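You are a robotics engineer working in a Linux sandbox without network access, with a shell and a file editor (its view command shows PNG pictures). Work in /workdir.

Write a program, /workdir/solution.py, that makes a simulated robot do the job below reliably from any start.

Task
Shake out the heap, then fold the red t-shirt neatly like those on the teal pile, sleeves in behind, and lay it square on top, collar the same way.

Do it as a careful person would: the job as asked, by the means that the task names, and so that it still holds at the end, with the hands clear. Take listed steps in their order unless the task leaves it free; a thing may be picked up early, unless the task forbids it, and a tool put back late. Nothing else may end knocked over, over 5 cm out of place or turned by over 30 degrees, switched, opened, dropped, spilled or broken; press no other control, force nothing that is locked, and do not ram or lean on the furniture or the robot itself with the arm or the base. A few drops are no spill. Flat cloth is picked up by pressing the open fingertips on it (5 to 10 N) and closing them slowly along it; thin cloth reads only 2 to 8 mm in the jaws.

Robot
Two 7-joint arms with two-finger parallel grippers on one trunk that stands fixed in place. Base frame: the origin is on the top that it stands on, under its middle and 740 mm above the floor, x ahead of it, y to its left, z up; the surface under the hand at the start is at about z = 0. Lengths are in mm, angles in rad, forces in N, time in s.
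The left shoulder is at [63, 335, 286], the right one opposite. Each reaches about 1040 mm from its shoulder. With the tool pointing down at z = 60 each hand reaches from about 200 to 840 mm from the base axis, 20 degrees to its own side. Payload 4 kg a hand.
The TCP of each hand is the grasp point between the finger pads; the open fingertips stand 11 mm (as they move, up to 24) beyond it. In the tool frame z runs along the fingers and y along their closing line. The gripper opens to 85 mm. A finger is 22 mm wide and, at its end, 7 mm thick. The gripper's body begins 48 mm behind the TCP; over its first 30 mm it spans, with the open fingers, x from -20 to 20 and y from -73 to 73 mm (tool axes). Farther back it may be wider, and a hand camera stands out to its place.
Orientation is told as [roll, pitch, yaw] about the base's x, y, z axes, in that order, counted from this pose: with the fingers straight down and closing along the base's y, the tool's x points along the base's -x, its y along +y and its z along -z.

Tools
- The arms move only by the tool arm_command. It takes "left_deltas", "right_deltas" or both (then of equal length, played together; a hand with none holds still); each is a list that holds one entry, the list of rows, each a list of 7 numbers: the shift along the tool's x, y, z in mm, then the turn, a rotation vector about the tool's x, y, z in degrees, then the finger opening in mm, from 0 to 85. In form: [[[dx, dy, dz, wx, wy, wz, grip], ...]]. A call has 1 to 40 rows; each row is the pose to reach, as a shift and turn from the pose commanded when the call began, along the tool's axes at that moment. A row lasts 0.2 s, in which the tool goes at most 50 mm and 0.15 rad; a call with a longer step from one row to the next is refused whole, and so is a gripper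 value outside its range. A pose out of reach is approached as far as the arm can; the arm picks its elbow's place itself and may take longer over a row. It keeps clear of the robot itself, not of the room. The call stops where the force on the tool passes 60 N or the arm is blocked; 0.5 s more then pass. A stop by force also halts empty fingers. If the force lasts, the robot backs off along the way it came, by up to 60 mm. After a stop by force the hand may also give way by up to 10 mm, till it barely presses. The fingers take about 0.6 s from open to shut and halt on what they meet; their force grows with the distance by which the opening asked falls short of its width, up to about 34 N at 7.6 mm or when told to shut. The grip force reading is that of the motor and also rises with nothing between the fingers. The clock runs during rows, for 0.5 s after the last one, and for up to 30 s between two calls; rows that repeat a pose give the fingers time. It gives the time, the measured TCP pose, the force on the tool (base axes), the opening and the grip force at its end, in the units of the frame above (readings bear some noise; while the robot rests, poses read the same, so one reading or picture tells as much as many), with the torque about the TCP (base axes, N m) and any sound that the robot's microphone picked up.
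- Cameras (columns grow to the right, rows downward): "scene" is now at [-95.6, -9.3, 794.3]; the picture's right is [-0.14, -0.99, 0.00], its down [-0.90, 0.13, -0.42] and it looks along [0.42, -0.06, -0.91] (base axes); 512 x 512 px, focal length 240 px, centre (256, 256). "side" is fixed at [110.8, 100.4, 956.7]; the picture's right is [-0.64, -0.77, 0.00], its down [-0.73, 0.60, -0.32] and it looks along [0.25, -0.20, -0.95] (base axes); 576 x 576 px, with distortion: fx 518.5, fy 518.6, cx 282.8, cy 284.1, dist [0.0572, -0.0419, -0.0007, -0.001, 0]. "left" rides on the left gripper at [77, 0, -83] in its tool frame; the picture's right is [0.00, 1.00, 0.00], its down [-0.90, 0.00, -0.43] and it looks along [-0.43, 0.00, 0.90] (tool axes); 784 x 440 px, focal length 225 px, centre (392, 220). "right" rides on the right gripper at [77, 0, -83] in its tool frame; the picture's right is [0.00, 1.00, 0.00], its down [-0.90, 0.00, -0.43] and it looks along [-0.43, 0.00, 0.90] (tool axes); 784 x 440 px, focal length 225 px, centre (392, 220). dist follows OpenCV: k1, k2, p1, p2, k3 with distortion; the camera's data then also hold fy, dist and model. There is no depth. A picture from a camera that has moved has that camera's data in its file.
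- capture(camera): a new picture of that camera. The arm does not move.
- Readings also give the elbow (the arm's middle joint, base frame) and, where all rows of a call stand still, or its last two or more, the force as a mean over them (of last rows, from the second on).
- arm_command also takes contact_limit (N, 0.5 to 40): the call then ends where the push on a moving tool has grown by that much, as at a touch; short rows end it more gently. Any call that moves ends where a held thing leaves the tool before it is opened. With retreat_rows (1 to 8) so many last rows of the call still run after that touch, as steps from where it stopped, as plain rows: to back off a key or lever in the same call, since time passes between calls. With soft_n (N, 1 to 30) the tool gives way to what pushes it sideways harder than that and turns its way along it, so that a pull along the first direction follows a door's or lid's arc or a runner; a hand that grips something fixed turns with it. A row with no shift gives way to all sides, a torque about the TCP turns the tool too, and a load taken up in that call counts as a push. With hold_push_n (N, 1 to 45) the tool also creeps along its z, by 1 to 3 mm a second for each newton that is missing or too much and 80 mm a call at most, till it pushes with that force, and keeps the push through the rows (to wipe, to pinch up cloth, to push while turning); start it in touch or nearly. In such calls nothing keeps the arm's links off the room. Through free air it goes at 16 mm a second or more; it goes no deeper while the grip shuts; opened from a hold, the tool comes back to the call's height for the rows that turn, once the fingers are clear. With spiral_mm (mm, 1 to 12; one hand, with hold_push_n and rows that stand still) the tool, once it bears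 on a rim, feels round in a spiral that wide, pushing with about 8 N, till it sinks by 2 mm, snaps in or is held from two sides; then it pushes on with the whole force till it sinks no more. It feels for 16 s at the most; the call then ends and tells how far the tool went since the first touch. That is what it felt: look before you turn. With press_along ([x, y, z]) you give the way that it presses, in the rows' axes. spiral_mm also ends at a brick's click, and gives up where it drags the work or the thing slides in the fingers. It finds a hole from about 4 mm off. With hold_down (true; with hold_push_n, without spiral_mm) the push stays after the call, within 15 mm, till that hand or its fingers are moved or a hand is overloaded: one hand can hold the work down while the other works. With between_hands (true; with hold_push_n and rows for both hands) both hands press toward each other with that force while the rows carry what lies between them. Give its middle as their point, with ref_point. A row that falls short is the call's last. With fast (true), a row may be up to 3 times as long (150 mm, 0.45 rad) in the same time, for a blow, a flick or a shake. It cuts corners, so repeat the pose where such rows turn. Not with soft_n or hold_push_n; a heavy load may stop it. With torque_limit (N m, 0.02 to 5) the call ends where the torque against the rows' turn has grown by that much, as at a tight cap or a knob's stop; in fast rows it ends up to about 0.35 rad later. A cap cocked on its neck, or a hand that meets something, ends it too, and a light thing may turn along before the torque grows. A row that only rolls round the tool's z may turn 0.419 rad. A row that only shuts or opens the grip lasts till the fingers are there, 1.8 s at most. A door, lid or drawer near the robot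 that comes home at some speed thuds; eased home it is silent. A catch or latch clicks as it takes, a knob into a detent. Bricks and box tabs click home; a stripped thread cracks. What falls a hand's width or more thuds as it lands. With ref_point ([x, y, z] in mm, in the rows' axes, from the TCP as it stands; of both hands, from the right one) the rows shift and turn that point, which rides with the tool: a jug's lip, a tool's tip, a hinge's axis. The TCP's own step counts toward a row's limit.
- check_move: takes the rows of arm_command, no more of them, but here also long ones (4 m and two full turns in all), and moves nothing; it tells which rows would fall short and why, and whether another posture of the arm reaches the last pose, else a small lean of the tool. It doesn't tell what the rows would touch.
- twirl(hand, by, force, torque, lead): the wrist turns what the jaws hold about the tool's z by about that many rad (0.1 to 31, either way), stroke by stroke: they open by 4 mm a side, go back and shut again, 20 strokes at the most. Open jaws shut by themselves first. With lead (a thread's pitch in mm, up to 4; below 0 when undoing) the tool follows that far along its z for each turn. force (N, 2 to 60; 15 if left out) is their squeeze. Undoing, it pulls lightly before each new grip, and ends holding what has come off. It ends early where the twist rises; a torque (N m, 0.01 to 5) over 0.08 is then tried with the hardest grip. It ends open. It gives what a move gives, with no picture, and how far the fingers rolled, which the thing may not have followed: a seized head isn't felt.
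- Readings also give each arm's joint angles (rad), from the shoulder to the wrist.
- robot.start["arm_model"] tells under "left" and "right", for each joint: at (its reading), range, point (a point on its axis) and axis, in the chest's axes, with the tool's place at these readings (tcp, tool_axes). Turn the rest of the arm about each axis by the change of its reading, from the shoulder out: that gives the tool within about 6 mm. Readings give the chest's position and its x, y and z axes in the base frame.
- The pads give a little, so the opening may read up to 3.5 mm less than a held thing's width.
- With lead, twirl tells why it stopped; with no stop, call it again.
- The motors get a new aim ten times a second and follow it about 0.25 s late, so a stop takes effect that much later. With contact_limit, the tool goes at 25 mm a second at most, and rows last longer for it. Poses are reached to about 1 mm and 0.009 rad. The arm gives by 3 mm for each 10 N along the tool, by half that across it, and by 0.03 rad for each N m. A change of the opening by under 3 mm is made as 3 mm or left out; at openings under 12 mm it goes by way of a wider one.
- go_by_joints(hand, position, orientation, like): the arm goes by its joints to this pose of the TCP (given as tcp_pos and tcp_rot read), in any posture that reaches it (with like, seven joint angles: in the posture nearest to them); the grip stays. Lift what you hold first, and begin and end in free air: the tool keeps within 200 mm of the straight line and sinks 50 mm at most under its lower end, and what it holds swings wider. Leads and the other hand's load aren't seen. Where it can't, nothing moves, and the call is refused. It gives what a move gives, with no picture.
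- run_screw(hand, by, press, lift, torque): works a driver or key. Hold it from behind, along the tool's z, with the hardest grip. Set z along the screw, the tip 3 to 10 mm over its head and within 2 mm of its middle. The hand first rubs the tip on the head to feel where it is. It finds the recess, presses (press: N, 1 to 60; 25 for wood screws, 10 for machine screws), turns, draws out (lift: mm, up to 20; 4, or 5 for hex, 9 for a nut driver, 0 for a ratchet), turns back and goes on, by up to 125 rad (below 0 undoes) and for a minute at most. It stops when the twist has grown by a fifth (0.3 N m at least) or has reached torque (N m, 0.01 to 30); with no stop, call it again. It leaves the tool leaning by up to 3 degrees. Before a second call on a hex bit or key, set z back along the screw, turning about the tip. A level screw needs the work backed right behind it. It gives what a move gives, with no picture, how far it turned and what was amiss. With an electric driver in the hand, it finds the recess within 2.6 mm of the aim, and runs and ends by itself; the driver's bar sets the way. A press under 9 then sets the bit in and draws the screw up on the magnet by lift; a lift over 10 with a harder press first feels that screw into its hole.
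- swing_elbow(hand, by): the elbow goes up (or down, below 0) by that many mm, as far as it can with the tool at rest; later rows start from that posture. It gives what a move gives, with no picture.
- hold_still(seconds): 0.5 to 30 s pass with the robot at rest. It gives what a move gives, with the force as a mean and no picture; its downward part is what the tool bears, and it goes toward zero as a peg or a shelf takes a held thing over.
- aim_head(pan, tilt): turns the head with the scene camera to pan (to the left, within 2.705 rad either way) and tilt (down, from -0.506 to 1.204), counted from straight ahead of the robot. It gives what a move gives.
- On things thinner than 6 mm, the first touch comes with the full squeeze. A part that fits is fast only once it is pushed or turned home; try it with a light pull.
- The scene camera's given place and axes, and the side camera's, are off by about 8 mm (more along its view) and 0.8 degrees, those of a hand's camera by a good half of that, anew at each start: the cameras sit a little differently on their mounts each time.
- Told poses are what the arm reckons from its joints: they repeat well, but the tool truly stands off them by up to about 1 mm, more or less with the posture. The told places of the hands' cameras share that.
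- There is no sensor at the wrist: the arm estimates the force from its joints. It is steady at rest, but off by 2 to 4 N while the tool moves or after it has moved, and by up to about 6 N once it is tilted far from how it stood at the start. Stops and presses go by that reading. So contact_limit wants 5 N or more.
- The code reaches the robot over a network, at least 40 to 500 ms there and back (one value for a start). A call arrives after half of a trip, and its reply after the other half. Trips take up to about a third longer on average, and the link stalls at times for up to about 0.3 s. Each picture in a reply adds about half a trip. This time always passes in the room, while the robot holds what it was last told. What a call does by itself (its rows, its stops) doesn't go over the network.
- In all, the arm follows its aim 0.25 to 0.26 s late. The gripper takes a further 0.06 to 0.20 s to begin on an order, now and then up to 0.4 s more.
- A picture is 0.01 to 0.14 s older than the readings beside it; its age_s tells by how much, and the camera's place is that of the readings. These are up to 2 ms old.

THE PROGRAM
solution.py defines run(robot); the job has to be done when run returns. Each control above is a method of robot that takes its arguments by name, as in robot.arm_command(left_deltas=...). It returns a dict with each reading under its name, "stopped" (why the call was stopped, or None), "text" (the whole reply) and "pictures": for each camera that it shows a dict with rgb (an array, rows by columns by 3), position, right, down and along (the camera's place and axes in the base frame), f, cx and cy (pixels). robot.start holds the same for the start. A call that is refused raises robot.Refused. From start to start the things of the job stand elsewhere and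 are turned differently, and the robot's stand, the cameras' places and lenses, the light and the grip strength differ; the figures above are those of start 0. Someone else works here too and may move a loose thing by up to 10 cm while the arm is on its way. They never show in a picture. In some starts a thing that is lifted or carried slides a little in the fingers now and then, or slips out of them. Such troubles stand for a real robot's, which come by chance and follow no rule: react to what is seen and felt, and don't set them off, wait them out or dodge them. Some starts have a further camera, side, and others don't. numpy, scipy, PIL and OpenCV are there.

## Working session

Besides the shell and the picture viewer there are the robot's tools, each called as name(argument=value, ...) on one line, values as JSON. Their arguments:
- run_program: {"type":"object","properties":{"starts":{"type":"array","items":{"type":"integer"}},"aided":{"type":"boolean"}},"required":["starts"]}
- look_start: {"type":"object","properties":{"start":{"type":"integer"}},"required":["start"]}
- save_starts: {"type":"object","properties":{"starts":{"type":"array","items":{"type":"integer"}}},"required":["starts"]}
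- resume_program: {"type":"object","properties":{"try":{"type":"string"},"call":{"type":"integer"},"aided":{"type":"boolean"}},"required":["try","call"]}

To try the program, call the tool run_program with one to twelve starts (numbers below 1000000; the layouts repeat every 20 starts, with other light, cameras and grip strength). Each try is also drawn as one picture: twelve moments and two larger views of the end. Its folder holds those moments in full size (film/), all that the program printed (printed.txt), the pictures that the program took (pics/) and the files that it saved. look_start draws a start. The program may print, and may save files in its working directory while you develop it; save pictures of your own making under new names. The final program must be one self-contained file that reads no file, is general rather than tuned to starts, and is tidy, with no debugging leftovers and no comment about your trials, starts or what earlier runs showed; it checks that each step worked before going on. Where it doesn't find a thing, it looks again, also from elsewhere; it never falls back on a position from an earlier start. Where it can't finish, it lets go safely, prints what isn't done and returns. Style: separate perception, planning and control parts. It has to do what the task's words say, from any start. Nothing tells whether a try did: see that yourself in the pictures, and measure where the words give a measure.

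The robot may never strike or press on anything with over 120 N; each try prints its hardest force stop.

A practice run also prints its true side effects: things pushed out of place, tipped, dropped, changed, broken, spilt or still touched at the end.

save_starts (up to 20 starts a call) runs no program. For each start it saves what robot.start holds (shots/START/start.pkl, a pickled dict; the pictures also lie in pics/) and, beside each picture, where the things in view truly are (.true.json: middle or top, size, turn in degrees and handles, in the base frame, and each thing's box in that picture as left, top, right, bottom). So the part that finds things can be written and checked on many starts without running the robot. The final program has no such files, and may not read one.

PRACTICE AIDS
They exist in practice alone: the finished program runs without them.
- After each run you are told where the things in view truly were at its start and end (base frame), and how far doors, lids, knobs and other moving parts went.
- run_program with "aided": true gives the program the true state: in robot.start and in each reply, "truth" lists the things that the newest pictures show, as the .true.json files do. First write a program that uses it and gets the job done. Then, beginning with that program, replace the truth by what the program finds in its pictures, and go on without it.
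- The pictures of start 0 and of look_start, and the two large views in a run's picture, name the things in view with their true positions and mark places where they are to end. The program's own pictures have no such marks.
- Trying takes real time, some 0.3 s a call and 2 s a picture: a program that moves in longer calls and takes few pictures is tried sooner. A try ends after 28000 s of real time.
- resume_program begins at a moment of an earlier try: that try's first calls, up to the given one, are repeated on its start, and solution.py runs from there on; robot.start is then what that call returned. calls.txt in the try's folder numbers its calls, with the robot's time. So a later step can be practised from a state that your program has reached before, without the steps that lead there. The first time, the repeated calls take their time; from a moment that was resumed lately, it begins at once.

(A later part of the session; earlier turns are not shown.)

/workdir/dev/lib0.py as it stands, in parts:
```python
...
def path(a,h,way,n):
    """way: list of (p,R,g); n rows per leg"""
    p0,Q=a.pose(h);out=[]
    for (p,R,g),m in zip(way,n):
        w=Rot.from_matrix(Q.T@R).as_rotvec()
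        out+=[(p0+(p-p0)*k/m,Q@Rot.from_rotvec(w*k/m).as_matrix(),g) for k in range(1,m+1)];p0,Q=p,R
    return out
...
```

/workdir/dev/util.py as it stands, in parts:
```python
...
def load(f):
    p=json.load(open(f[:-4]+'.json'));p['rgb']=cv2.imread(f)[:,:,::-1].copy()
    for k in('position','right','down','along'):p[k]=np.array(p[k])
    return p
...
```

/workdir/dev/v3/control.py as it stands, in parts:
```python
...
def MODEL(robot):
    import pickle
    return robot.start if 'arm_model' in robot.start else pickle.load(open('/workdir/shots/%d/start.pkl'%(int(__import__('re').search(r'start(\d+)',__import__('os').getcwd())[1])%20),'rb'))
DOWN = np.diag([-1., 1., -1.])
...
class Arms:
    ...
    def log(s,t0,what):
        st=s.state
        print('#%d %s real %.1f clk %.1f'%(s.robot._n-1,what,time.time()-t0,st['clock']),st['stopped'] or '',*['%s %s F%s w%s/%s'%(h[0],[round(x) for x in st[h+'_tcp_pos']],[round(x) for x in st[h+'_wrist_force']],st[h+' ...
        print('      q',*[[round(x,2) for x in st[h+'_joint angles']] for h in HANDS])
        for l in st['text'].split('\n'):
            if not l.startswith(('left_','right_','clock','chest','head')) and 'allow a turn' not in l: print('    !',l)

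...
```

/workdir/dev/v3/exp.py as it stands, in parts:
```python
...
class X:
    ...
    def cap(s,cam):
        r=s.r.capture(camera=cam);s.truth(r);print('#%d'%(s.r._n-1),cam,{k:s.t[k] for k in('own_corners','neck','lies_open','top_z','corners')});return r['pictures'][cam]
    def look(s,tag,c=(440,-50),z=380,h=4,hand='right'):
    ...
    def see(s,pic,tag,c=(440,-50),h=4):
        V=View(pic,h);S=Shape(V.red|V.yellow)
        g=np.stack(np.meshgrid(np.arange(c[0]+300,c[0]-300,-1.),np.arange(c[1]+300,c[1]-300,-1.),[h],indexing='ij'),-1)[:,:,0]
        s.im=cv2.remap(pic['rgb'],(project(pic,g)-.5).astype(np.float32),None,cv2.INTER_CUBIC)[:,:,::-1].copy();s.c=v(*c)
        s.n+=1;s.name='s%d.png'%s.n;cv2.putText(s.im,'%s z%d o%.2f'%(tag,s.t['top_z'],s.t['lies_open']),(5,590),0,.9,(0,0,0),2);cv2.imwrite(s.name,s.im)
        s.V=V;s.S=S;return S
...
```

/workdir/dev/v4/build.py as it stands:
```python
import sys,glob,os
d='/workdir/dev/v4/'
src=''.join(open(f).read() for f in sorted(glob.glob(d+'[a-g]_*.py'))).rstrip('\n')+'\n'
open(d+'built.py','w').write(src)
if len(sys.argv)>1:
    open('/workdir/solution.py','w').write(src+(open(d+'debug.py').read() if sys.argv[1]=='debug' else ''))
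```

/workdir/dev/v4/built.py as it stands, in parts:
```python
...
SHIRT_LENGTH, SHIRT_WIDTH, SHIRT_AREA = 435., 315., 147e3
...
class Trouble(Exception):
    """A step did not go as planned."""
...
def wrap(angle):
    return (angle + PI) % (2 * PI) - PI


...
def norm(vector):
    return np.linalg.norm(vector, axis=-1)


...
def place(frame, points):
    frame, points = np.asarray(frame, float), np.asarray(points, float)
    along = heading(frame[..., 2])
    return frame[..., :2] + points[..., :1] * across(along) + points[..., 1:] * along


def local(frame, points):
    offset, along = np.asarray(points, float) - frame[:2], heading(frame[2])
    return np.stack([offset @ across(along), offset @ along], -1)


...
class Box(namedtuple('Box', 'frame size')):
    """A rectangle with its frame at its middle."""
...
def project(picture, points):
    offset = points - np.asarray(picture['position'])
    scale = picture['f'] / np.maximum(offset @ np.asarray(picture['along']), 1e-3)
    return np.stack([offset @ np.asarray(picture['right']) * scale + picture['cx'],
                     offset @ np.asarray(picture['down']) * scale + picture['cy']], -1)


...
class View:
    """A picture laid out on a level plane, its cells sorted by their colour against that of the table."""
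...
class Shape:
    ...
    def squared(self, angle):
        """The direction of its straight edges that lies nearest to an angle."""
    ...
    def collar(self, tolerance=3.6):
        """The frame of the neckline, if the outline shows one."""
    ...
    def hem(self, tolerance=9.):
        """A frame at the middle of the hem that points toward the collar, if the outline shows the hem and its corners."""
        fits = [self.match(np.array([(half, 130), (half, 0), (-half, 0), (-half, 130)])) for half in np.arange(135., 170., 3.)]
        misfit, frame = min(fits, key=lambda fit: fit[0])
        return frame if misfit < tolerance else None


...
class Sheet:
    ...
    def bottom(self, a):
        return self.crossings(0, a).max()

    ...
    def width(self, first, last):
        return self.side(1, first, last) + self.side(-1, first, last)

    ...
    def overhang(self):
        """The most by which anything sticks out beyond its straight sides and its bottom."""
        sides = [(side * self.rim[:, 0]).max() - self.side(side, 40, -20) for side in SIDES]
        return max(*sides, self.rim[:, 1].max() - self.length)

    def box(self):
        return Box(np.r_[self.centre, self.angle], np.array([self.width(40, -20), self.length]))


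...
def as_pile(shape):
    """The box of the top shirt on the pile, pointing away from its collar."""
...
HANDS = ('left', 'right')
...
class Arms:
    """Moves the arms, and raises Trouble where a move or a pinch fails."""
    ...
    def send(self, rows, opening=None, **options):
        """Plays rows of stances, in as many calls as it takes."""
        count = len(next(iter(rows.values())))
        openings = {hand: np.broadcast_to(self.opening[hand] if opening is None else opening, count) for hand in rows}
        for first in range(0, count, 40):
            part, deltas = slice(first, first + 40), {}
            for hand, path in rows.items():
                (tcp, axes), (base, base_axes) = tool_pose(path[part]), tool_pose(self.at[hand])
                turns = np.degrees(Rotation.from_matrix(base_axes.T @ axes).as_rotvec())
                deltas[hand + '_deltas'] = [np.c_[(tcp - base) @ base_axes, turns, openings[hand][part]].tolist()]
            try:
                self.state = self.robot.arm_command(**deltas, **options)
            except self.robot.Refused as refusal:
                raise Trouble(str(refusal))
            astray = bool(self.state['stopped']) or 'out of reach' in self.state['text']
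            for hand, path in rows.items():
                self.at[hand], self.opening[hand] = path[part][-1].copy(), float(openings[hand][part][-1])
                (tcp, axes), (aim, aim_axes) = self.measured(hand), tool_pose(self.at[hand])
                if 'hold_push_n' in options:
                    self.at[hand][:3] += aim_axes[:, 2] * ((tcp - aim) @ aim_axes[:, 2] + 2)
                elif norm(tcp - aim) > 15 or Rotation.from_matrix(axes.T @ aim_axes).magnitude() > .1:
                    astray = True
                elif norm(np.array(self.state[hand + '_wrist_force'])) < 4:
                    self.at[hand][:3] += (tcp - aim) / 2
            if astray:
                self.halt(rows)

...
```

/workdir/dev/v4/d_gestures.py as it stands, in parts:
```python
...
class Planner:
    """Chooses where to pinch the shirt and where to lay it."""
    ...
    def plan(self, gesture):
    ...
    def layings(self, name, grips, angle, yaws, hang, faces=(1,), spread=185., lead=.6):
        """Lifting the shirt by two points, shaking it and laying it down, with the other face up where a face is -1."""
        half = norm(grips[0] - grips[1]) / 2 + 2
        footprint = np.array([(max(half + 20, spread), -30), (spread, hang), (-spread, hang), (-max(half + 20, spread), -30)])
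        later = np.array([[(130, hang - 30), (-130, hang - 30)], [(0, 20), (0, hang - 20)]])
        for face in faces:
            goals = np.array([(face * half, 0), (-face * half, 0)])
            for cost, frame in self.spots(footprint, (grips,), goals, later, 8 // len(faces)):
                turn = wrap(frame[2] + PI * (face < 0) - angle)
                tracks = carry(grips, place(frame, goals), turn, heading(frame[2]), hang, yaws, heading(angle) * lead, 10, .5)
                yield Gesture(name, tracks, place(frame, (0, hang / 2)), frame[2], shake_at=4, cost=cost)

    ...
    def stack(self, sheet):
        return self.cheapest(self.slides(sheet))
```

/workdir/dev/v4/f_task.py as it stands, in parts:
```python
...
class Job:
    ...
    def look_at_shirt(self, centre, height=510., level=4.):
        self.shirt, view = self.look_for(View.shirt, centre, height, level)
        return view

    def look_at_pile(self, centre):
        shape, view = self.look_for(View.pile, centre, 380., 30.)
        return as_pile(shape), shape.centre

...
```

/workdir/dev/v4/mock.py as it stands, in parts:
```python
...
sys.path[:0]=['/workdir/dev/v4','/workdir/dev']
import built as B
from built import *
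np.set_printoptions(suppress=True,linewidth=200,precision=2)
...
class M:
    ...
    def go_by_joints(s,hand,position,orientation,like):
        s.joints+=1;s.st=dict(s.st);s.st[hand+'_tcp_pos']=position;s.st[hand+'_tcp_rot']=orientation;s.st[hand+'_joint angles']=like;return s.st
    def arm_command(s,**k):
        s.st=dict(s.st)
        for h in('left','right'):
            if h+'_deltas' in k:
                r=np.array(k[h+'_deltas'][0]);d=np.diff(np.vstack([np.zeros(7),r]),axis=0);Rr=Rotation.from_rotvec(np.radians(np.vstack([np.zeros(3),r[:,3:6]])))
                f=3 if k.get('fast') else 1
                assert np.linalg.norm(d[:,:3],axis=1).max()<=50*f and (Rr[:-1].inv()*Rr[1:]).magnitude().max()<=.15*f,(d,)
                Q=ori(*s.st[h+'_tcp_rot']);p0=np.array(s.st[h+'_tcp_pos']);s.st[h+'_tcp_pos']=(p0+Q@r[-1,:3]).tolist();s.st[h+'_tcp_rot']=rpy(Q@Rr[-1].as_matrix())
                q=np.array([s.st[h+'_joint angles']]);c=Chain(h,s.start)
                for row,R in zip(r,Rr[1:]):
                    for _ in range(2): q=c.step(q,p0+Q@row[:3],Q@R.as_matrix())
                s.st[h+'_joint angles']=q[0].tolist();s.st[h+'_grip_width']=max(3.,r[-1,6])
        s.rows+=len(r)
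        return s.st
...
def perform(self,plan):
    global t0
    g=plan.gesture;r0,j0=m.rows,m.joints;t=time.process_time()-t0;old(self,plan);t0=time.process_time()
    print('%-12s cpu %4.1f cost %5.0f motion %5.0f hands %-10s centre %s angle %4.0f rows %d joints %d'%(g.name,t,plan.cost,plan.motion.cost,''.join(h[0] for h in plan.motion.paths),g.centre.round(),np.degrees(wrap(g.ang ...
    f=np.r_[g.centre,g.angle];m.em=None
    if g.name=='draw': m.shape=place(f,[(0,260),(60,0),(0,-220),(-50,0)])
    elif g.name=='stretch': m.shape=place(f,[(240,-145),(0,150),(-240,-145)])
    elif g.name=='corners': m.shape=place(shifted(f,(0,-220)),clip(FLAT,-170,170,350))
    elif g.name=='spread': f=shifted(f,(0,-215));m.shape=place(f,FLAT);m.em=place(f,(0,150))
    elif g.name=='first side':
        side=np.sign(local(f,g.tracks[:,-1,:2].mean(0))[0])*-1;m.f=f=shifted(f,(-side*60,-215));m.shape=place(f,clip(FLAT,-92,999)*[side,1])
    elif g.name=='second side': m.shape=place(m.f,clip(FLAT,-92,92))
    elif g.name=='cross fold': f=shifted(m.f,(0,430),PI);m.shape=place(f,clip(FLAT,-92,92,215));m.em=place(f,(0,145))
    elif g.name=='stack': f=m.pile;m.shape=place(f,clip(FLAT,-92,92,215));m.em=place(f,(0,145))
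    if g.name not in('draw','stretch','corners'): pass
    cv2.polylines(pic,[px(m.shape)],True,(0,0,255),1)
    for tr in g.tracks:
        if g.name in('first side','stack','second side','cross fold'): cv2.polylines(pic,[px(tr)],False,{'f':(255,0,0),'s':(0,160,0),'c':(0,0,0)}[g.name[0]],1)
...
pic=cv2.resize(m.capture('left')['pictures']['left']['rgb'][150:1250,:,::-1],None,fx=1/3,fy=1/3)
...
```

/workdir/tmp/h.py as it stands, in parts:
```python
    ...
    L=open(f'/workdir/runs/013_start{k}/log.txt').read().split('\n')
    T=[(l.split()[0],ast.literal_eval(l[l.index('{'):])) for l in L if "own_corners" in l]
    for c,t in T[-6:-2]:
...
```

View /workdir/tmp/o.jpg

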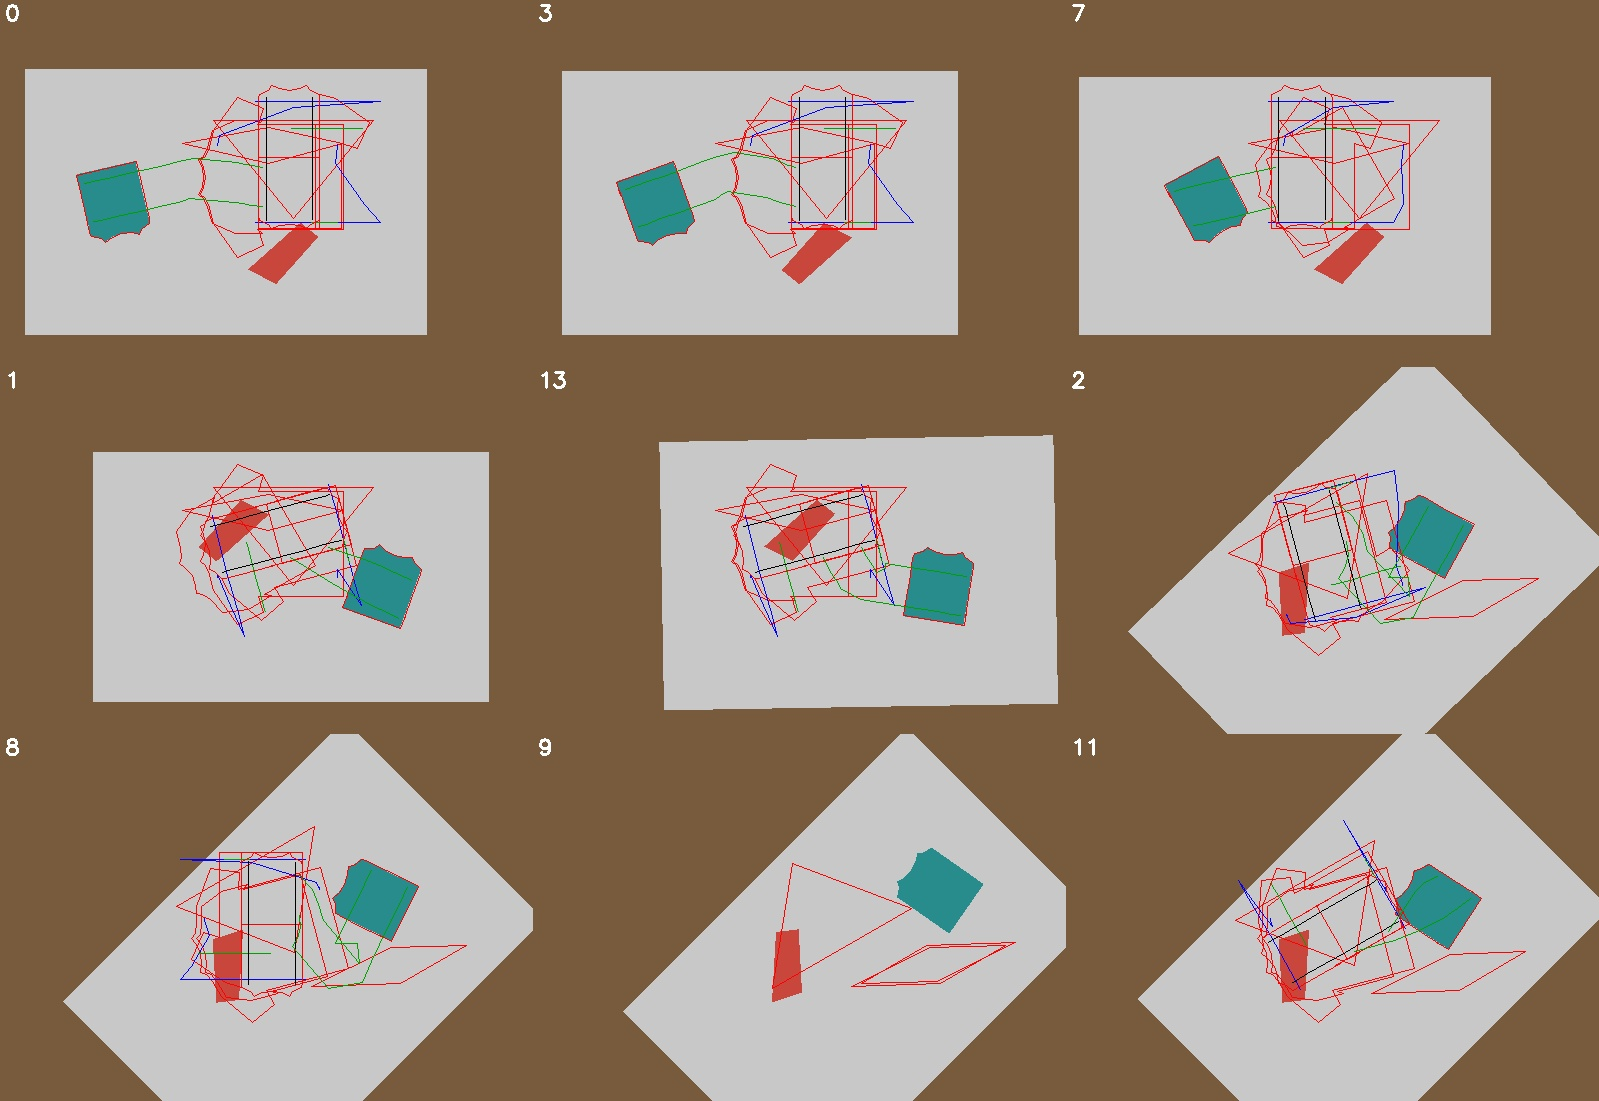

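```bash
cd /workdir/dev/v4; cat > debug.py <<'E'


exec(open('/workdir/dev/v4/dbg.py').read())
E
cat > dbg.py <<'E'
import sys,os,time,pickle,traceback,builtins,re,json
np.set_printoptions(suppress=True,linewidth=250,precision=1)
_f=open('log.txt','w')
def log(*a): _f.write(' '.join(str(x) for x in a)+'\n');_f.flush()
class D: n=0;t={};piles=[];im=None;tag='start';cpu=time.process_time();robot=None
NO=int(re.search(r'start(\d+)',os.getcwd())[1])
class Spy:
    def __init__(s,r): s.r=r;s.Refused=r.Refused;s.start=r.start;s.truth(r.start)
    def truth(s,r):
        for t in r.get('truth',[]) or []:
            if 'neck' in t: D.t=t
            elif t['centre'][2]>25: D.top=t
    def __getattr__(s,name):
        def call(**k):
            t0=time.time();cpu=time.process_time()-D.cpu
            try: st=getattr(s.r,name)(**k)
            except s.Refused as e: log('   REFUSED',name,e);raise
            finally: D.cpu=time.process_time()
            s.truth(st)
            if name=='capture': log('  #%d capture cpu %.1f'%(s.r._n-1,cpu));return st
            log('  #%d %s/%s cpu %.1f real %.0f clk %.1f'%(s.r._n-1,name[:3],[f.name for f in traceback.extract_stack()[:-1] if f.name not in('send','follow','stay')][-1],cpu,time.time()-t0,st['clock']),st['stopped'] and 'STOPPED '+st['stopped'] or '',*['%s %s F%s w%s'%(h[0],[round(x) for x in st[h+'_tcp_pos']],[round(x) for x in st[h+'_wrist_force']],st[h+'_grip_width']) for h in HANDS])
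            for l in st['text'].split('\n'):
                if not l.startswith(('left_','right_','clock','chest','head')) and 'allow a turn' not in l: log('      !',l)
            return st
        return call
def _tinit(s,m): Exception.__init__(s,m);log('TROUBLE',m)
Trouble.__init__=_tinit
def all(x):
    x=tuple(x);f=sys._getframe(1)
    if f.f_code.co_name.startswith('as_'):
        S=f.f_locals['sheet'];sh=f.f_locals['shape']
        log('CHECK',f.f_code.co_name,''.join('01'[bool(v)] for v in x),'L %.0f w %.0f %.0f %.0f over %.0f'%(S.length,S.width(45,120),S.width(150,-30),S.width(-80,-25),S.overhang()),'em',None if sh.emblem is None else local(S.frame,sh.emblem),'sq %.2f'%(sh.squared(S.angle)-S.angle),'bot',np.array([S.bottom(a)-S.length for a in(-125,-100,-70,70,100,125)]).round())
    return builtins.all(x)
_look=Job.look_for
def look_for(s,thing,centre,height,level,*a,**k):
    photo=s.arms.photograph
    def keep(*a,**k): D.pic=photo(*a,**k);return D.pic
    s.arms.photograph=keep
    try: shape,view=_look(s,thing,centre,height,level,*a,**k)
    finally: del s.arms.photograph
    D.c=c=shape.centre;t=D.t
    g=np.stack(np.meshgrid(np.arange(c[0]+300,c[0]-300,-1.)[:600],np.arange(c[1]+300,c[1]-300,-1.)[:600],[level],indexing='ij'),-1)[:,:,0]
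    if thing is View.shirt:
        D.n+=1;D.im=cv2.remap(D.pic['rgb'],(project(D.pic,g)-.5).astype(np.float32),None,cv2.INTER_CUBIC)[:,:,::-1].copy()
        cv2.putText(D.im,'%s z%d o%.2f'%(D.tag,t.get('top_z',0),t.get('lies_open',0)),(5,590),0,1.1,(255,0,0),2);cv2.imwrite('s%d.png'%D.n,D.im)
        col=shape.collar()
        log('LOOK s%d #%d'%(D.n,s.robot.r._n-1),D.tag,'c',c.round(),'area %.2f em %.2f cut %d collar %s hem %d'%(shape.area/SHIRT_AREA,shape.emblem_share,shape.cut_off,None if col is None else int(norm(place(col,(0,27))-t.get('neck',[0,0])[:2])),shape.hem() is not None),'open',t.get('lies_open'),'z',t.get('top_z'))
        log('   truth',json.dumps({k:t.get(k) for k in('own_corners','neck','corners')}))
        pickle.dump(dict(pic=D.pic,level=level,table=s.table and tuple(s.table),pile=s.planner and tuple(s.planner.pile),truth=t,tag=D.tag,centre=c,angle=getattr(D,'angle',0),call=s.robot.r._n-1),open('s%d.pkl'%D.n,'wb'))
    else: log('PILE',as_pile(shape),getattr(D,'top',None))
    return shape,view
Job.look_for=look_for
_perform=Arms.perform
def perform(s,plan):
    g=plan.gesture;D.tag=g.name;D.angle=g.angle
    log('GESTURE',g.name,'#%d'%(s.robot.r._n-1),''.join(h[0] for h in plan.motion.paths),'cost %.0f motion %.0f'%(plan.cost,plan.motion.cost),'grips',g.tracks[:,0,:2].round().tolist(),'to',g.centre.round(),round(np.degrees(wrap(g.angle))))
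    if D.im is not None:
        px=lambda P:np.stack([D.c[1]+300-P[...,1],D.c[0]+300-P[...,0]],-1).astype(np.int32)
        for tr in g.tracks:
            cv2.circle(D.im,px(tr[0]).tolist(),6,(255,0,0),-1)
            if g.name in('stack','second side','cross fold'): cv2.polylines(D.im,[px(tr)],False,(255,0,0),1)
        cv2.imwrite('s%d.png'%D.n,D.im)
    try: _perform(s,plan)
    except Trouble: D.tag+='!';raise
Arms.perform=perform
_mis=misalignment
def misalignment(b,p): m=_mis(b,p);log('MISALIGN %.0f'%m,b.box(),p);return m
_run=run
def resume(robot,folder,n):
    st=pickle.load(open(f'/workdir/runs/{folder}/s{n}.pkl','rb'))
    robot.start={**pickle.load(open('/workdir/shots/%d/start.pkl'%(NO%20),'rb')),**robot.start}
    job=Job(robot);job.table=Box(*st['table']);job.planner=Planner(job.arms.chains,job.table,Box(*st['pile']))
    D.tag=st['tag'];D.angle=st['angle'];D.pic=st['pic'];D.t=st['truth']
    job.arms.photograph=lambda *a,**k:st['pic']
    job.look_at_shirt(st['centre'],510.,st['level'])
    return job,st
def run(robot):
    robot=Spy(robot)
    try: main(robot)
    except Exception: log('CRASH',traceback.format_exc())
    log('END')
main=_run
exec(open('/workdir/dev/v4/opts.py').read())
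E
echo "ROUNDS=1;SHAKES=9" > opts.py
python3 - <<'E'
s=open('/workdir/dev/v4/f_task.py').read()
s=s.replace("""        shape, view = self.look_for(View.pile, centre, 380., 30.)
""","""        shape, _ = self.look_for(View.pile, centre, 380., 30.)
""")
open('/workdir/dev/v4/f_task.py','w').write(s)
s=open('/workdir/dev/v4/d_gestures.py').read()
s=s.replace("""        later = np.array([[(130, hang - 30), (-130, hang - 30)], [(0, 20), (0, hang - 20)]])
""","""        later = np.array([[(130, hang - 30), (-130, hang - 30)], [(0, 20), (0, hang - 20)]])
""")
open('/workdir/dev/v4/d_gestures.py','w').write(s)
E
python3 build.py debug; mkdir -p /workdir/tmp/m_start0; cat > /tmp/md.py <<'E'
import os,sys
os.chdir('/workdir/tmp/m_start0')
src=open('/workdir/dev/v4/mock.py').read().replace('import built as B\nfrom built import *',"sys.path.insert(0,'/workdir');import solution as B\nfrom solution import *")
exec(src)
E
python3 /tmp/md.py 0 | tail -3; grep -v '^  #' /workdir/tmp/m_start0/log.txt | cut -c1-200 | head -50
```

```text
cross fold   cpu  0.8 cost     6 motion     6 hands rl         centre [369. -67.] angle    0 rows 33 joints 2
stack        cpu  1.0 cost    16 motion    16 hands rl         centre [342. 457.] angle   13 rows 39 joints 2
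The red t-shirt lies folded on the pile.
      ! 
      ! 
      ! 
PILE Box(frame=array([341.69, 457.32,   0.23]), size=array([179.09, 215.04])) None
      ! 
      ! 
      ! 
LOOK s1 #0 start c [187. -53.] area 0.11 em 0.00 cut 0 collar None hem 0 open None z None
   truth {"own_corners": null, "neck": null, "corners": null}
GESTURE draw #0 r cost 3 motion 3 grips [[145.0, 33.0]] to [520.  -5.] 90
      ! 
      ! 
      ! 
      ! 
      ! 
      ! 
      ! 
      ! 
      ! 
      ! 
      ! 
      ! 
LOOK s2 #0 draw c [516.   8.] area 0.18 em 0.00 cut 0 collar None hem 0 open None z None
   truth {"own_corners": null, "neck": null, "corners": null}
GESTURE stretch #0 lr cost 3 motion 1 grips [[520.0, 226.0], [519.0, -200.0]] to [445. -80.] -180
      ! 
      ! 
      ! 
      ! 
      ! 
      ! 
      ! 
      ! 
      ! 
      ! 
      ! 
      ! 
      ! 
      ! 
LOOK s3 #0 stretch c [491. -81.] area 0.48 em 0.00 cut 0 collar None hem 0 open None z None
   truth {"own_corners": null, "neck": null, "corners": null}
GESTURE corners #0 lr cost 21 motion 19 grips [[580.0, 140.0], [314.0, -80.0]] to [420. -15.] -90
      ! 
      ! 
      ! 
      ! 
      ! 
      ! 
      ! 
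      ! 
```

run_program(starts=[0,3,4,7,10,17,1,13,2,8,9,11], aided=true)

```text
start 0: the program ran to its end; ended at 360 s after 126 calls; force stops 0; side effects: none; picture: runs/023_start0/film.png
truly, at the start (base frame, mm): small red t-shirt middle [196.0, -40.0, 33.0], its own corners (two of the hem, then the upper outer ends) [[121.0, -44.0, 2.0], [182.0, -39.0, 2.0], [236.0, -142.0, 1.0], [141.0, 30.0, 1.0]], the middle of its top edge [279.0, -53.0, 9.0], 19% lying open
truly, at the end (base frame, mm): small red t-shirt middle [370.0, 449.0, 54.0], its own corners (two of the hem, then the upper outer ends) [[338.0, 372.0, 52.0], [333.0, 399.0, 51.0], [305.0, 425.0, 49.0], [357.0, 371.0, 54.0]], the middle of its top edge [253.0, 434.0, 43.0], 30% lying open; folded teal t-shirt middle [341.0, 462.0, 31.0], turned 105.0 degrees; folded teal t-shirt middle [343.0, 449.0, 10.0], turned 101.0 degrees
Not done: the folded shirt does not lie square on the pile (the shirt did not stay neat and square).

start 3: the program ran to its end; ended at 349 s after 112 calls; force stops 0; side effects: none; picture: runs/023_start3/film.png
truly, at the start (base frame, mm): small red t-shirt middle [184.0, -60.0, 33.0], its own corners (two of the hem, then the upper outer ends) [[259.0, -56.0, 2.0], [198.0, -61.0, 2.0], [144.0, 42.0, 1.0], [239.0, -130.0, 1.0]], the middle of its top edge [101.0, -47.0, 9.0], 20% lying open
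truly, at the end (base frame, mm): small red t-shirt middle [370.0, 437.0, 52.0], its own corners (two of the hem, then the upper outer ends) [[362.0, 346.0, 49.0], [310.0, 432.0, 50.0], [312.0, 379.0, 43.0], [373.0, 368.0, 60.0]], the middle of its top edge [245.0, 392.0, 43.0], 32% lying open; folded teal t-shirt middle [330.0, 439.0, 31.0], turned 114.0 degrees; folded teal t-shirt middle [336.0, 428.0, 10.0], turned 109.0 degrees
Not done: the folded shirt does not lie square on the pile (the shirt did not stay neat and square).

start 4: the program ran to its end; ended at 488 s after 152 calls; force stops 0; side effects: none; picture: runs/023_start4/film.png
truly, at the start (base frame, mm): small red t-shirt middle [196.0, -40.0, 33.0], its own corners (two of the hem, then the upper outer ends) [[121.0, -44.0, 2.0], [182.0, -39.0, 2.0], [236.0, -142.0, 1.0], [141.0, 30.0, 1.0]], the middle of its top edge [279.0, -53.0, 9.0], 19% lying open; folded teal t-shirt middle [335.0, 443.0, 31.0], turned 99.0 degrees; folded teal t-shirt middle [335.0, 435.0, 10.0], turned 96.0 degrees
truly, at the end (base frame, mm): small red t-shirt middle [349.0, 454.0, 53.0], its own corners (two of the hem, then the upper outer ends) [[283.0, 380.0, 51.0], [279.0, 478.0, 51.0], [288.0, 472.0, 51.0], [339.0, 393.0, 53.0]], the middle of its top edge [237.0, 440.0, 43.0], 30% lying open; folded teal t-shirt middle [333.0, 447.0, 31.0], turned 99.0 degrees; folded teal t-shirt middle [335.0, 435.0, 10.0], turned 96.0 degrees
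The red t-shirt lies folded on the pile.

start 7: the program ran to its end; ended at 310 s after 109 calls; force stops 0; side effects: none; picture: runs/023_start7/film.png
truly, at the start (base frame, mm): small red t-shirt middle [196.0, -40.0, 33.0], its own corners (two of the hem, then the upper outer ends) [[121.0, -44.0, 2.0], [182.0, -39.0, 2.0], [236.0, -142.0, 1.0], [141.0, 30.0, 1.0]], the middle of its top edge [279.0, -53.0, 9.0], 19% lying open; folded teal t-shirt middle [344.0, 374.0, 31.0], turned 118.0 degrees; folded teal t-shirt middle [348.0, 376.0, 10.0], turned 115.0 degrees
truly, at the end (base frame, mm): small red t-shirt middle [360.0, 380.0, 54.0], its own corners (two of the hem, then the upper outer ends) [[308.0, 305.0, 48.0], [289.0, 379.0, 53.0], [328.0, 389.0, 56.0], [350.0, 328.0, 49.0]], the middle of its top edge [246.0, 333.0, 46.0], 29% lying open; folded teal t-shirt middle [344.0, 375.0, 31.0], turned 118.0 degrees; folded teal t-shirt middle [348.0, 376.0, 10.0], turned 115.0 degrees
The red t-shirt lies folded on the pile.

start 10: the program ran to its end; ended at 323 s after 107 calls; force stops 0; side effects: none; picture: runs/023_start10/film.png
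truly, at the start (base frame, mm): small red t-shirt middle [196.0, -40.0, 33.0], its own corners (two of the hem, then the upper outer ends) [[121.0, -44.0, 2.0], [182.0, -39.0, 2.0], [236.0, -142.0, 1.0], [141.0, 30.0, 1.0]], the middle of its top edge [279.0, -53.0, 9.0], 19% lying open; folded teal t-shirt middle [356.0, 338.0, 31.0], turned 70.0 degrees; folded teal t-shirt middle [358.0, 331.0, 10.0], turned 67.0 degrees
truly, at the end (base frame, mm): small red t-shirt middle [369.0, 334.0, 54.0], its own corners (two of the hem, then the upper outer ends) [[273.0, 329.0, 54.0], [302.0, 379.0, 53.0], [333.0, 364.0, 53.0], [356.0, 386.0, 55.0]], the middle of its top edge [266.0, 374.0, 44.0], 27% lying open; folded teal t-shirt middle [356.0, 338.0, 31.0], turned 70.0 degrees; folded teal t-shirt middle [358.0, 331.0, 10.0], turned 67.0 degrees
The red t-shirt lies folded on the pile.

start 17: the program ran to its end; ended at 408 s after 143 calls; force stops 0; side effects: none; picture: runs/023_start17/film.png
truly, at the start (base frame, mm): small red t-shirt middle [196.0, -40.0, 33.0], its own corners (two of the hem, then the upper outer ends) [[121.0, -44.0, 2.0], [182.0, -39.0, 2.0], [236.0, -142.0, 1.0], [141.0, 30.0, 1.0]], the middle of its top edge [279.0, -53.0, 9.0], 19% lying open
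truly, at the end (base frame, mm): small red t-shirt middle [367.0, 421.0, 54.0], its own corners (two of the hem, then the upper outer ends) [[258.0, 430.0, 49.0], [295.0, 508.0, 51.0], [409.0, 461.0, 51.0], [366.0, 422.0, 60.0]], the middle of its top edge [275.0, 467.0, 50.0], 28% lying open; folded teal t-shirt middle [351.0, 417.0, 31.0], turned 64.0 degrees; folded teal t-shirt middle [353.0, 409.0, 10.0], turned 61.0 degrees
The red t-shirt lies folded on the pile.

start 1: the program ran to its end; ended at 343 s after 114 calls; force stops 0; side effects: none; picture: runs/023_start1/film.png
truly, at the start (base frame, mm): small red t-shirt middle [454.0, 90.0, 33.0], its own corners (two of the hem, then the upper outer ends) [[529.0, 94.0, 2.0], [468.0, 89.0, 2.0], [414.0, 192.0, 1.0], [509.0, 20.0, 1.0]], the middle of its top edge [371.0, 103.0, 9.0], 19% lying open; folded teal t-shirt middle [298.0, -350.0, 31.0], turned -110.0 degrees; folded teal t-shirt middle [296.0, -344.0, 10.0], turned -112.0 degrees
truly, at the end (base frame, mm): small red t-shirt middle [276.0, -345.0, 53.0], its own corners (two of the hem, then the upper outer ends) [[362.0, -314.0, 48.0], [329.0, -423.0, 50.0], [325.0, -383.0, 47.0], [304.0, -387.0, 67.0]], the middle of its top edge [389.0, -383.0, 43.0], 30% lying open; folded teal t-shirt middle [297.0, -354.0, 31.0], turned -108.0 degrees; folded teal t-shirt middle [296.0, -344.0, 10.0], turned -112.0 degrees
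Not done: the folded shirt does not lie square on the pile (the hands cannot reach the shirt).

start 13: the program ran to its end; ended at 345 s after 112 calls; force stops 0; side effects: none; picture: runs/023_start13/film.png
truly, at the start (base frame, mm): small red t-shirt middle [466.0, 10.0, 33.0], its own corners (two of the hem, then the upper outer ends) [[391.0, 6.0, 2.0], [452.0, 11.0, 2.0], [506.0, -93.0, 1.0], [411.0, 80.0, 1.0]], the middle of its top edge [549.0, -3.0, 9.0], 20% lying open; folded teal t-shirt middle [296.0, -418.0, 31.0], turned -99.0 degrees; folded teal t-shirt middle [294.0, -420.0, 10.0], turned -101.0 degrees
truly, at the end (base frame, mm): small red t-shirt middle [243.0, -406.0, 56.0], its own corners (two of the hem, then the upper outer ends) [[317.0, -340.0, 33.0], [278.0, -382.0, 66.0], [313.0, -431.0, 43.0], [201.0, -382.0, 50.0]], the middle of its top edge [363.0, -413.0, 43.0], 29% lying open; folded teal t-shirt middle [293.0, -434.0, 31.0], turned -90.0 degrees; folded teal t-shirt middle [293.0, -425.0, 10.0], turned -99.0 degrees
Not done: the folded shirt does not lie square on the pile (the shirt did not stay neat and square).

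start 2: the program ran to its end; ended at 596 s after 171 calls; force stops 0; side effects: none; picture: runs/023_start2/film.png
truly, at the start (base frame, mm): small red t-shirt middle [258.0, 102.0, 33.0], its own corners (two of the hem, then the upper outer ends) [[308.0, 158.0, 2.0], [268.0, 111.0, 2.0], [156.0, 146.0, 1.0], [345.0, 91.0, 1.0]], the middle of its top edge [189.0, 52.0, 9.0], 19% lying open; folded teal t-shirt middle [449.0, -285.0, 31.0], turned -29.0 degrees; folded teal t-shirt middle [442.0, -281.0, 10.0], turned -31.0 degrees
truly, at the end (base frame, mm): small red t-shirt middle [457.0, -332.0, 53.0], its own corners (two of the hem, then the upper outer ends) [[438.0, -262.0, 52.0], [511.0, -291.0, 50.0], [447.0, -262.0, 59.0], [438.0, -286.0, 56.0]], the middle of its top edge [501.0, -212.0, 44.0], 31% lying open; folded teal t-shirt middle [475.0, -317.0, 31.0], turned -24.0 degrees; folded teal t-shirt middle [455.0, -299.0, 10.0], turned -31.0 degrees
Not done: the folded shirt does not lie square on the pile (the hands cannot reach the shirt).

start 8: the program ran to its end; ended at 602 s after 233 calls; force stops 0; side effects: none; picture: runs/023_start8/film.png
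truly, at the start (base frame, mm): small red t-shirt middle [258.0, 102.0, 33.0], its own corners (two of the hem, then the upper outer ends) [[308.0, 158.0, 2.0], [268.0, 111.0, 2.0], [156.0, 146.0, 1.0], [345.0, 91.0, 1.0]], the middle of its top edge [189.0, 52.0, 9.0], 19% lying open; folded teal t-shirt middle [459.0, -317.0, 31.0], turned -26.0 degrees
truly, at the end (base frame, mm): small red t-shirt middle [512.0, 24.0, 14.0], its own corners (two of the hem, then the upper outer ends) [[577.0, 47.0, 15.0], [582.0, -12.0, 10.0], [565.0, 17.0, 5.0], [552.0, -24.0, 19.0]], the middle of its top edge [625.0, 16.0, 3.0], 28% lying open; folded teal t-shirt middle [459.0, -317.0, 31.0], turned -26.0 degrees; folded teal t-shirt middle [453.0, -315.0, 10.0], turned -29.0 degrees
Not done: the folded shirt does not lie square on the pile (the shirt did not stay neat and square).

start 9: the program ran to its end; ended at 413 s after 153 calls; force stops 0; side effects: none; picture: runs/023_start9/film.png
truly, at the start (base frame, mm): small red t-shirt middle [252.0, 54.0, 33.0], its own corners (two of the hem, then the upper outer ends) [[201.0, -2.0, 2.0], [241.0, 45.0, 2.0], [353.0, 10.0, 1.0], [164.0, 64.0, 1.0]], the middle of its top edge [320.0, 104.0, 9.0], 20% lying open; folded teal t-shirt middle [488.0, -411.0, 31.0], turned -35.0 degrees; folded teal t-shirt middle [481.0, -405.0, 10.0], turned -37.0 degrees
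truly, at the end (base frame, mm): small red t-shirt middle [288.0, -535.0, 24.0], its own corners (two of the hem, then the upper outer ends) [[333.0, -448.0, 6.0], [325.0, -490.0, 2.0], [210.0, -484.0, 8.0], [272.0, -390.0, 3.0]], the middle of its top edge [289.0, -466.0, 16.0], 24% lying open
Not done: the shirt is not shaken out, folded or laid on the pile (the shirt does not lie flat).

start 11: the program ran to its end; ended at 411 s after 129 calls; force stops 0; side effects: none; picture: runs/023_start11/film.png
truly, at the start (base frame, mm): small red t-shirt middle [258.0, 102.0, 33.0], its own corners (two of the hem, then the upper outer ends) [[308.0, 158.0, 2.0], [268.0, 111.0, 2.0], [156.0, 146.0, 1.0], [345.0, 91.0, 1.0]], the middle of its top edge [189.0, 52.0, 9.0], 19% lying open; folded teal t-shirt middle [440.0, -305.0, 31.0], turned -33.0 degrees
truly, at the end (base frame, mm): small red t-shirt middle [405.0, -327.0, 52.0], its own corners (two of the hem, then the upper outer ends) [[348.0, -260.0, 29.0], [336.0, -338.0, 43.0], [438.0, -259.0, 43.0], [310.0, -260.0, 20.0]], the middle of its top edge [487.0, -218.0, 43.0], 33% lying open; folded teal t-shirt middle [452.0, -316.0, 31.0], turned -24.0 degrees; folded teal t-shirt middle [437.0, -304.0, 10.0], turned -33.0 degrees
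Not done: the folded shirt does not lie square on the pile (the shirt did not stay neat and square).
```

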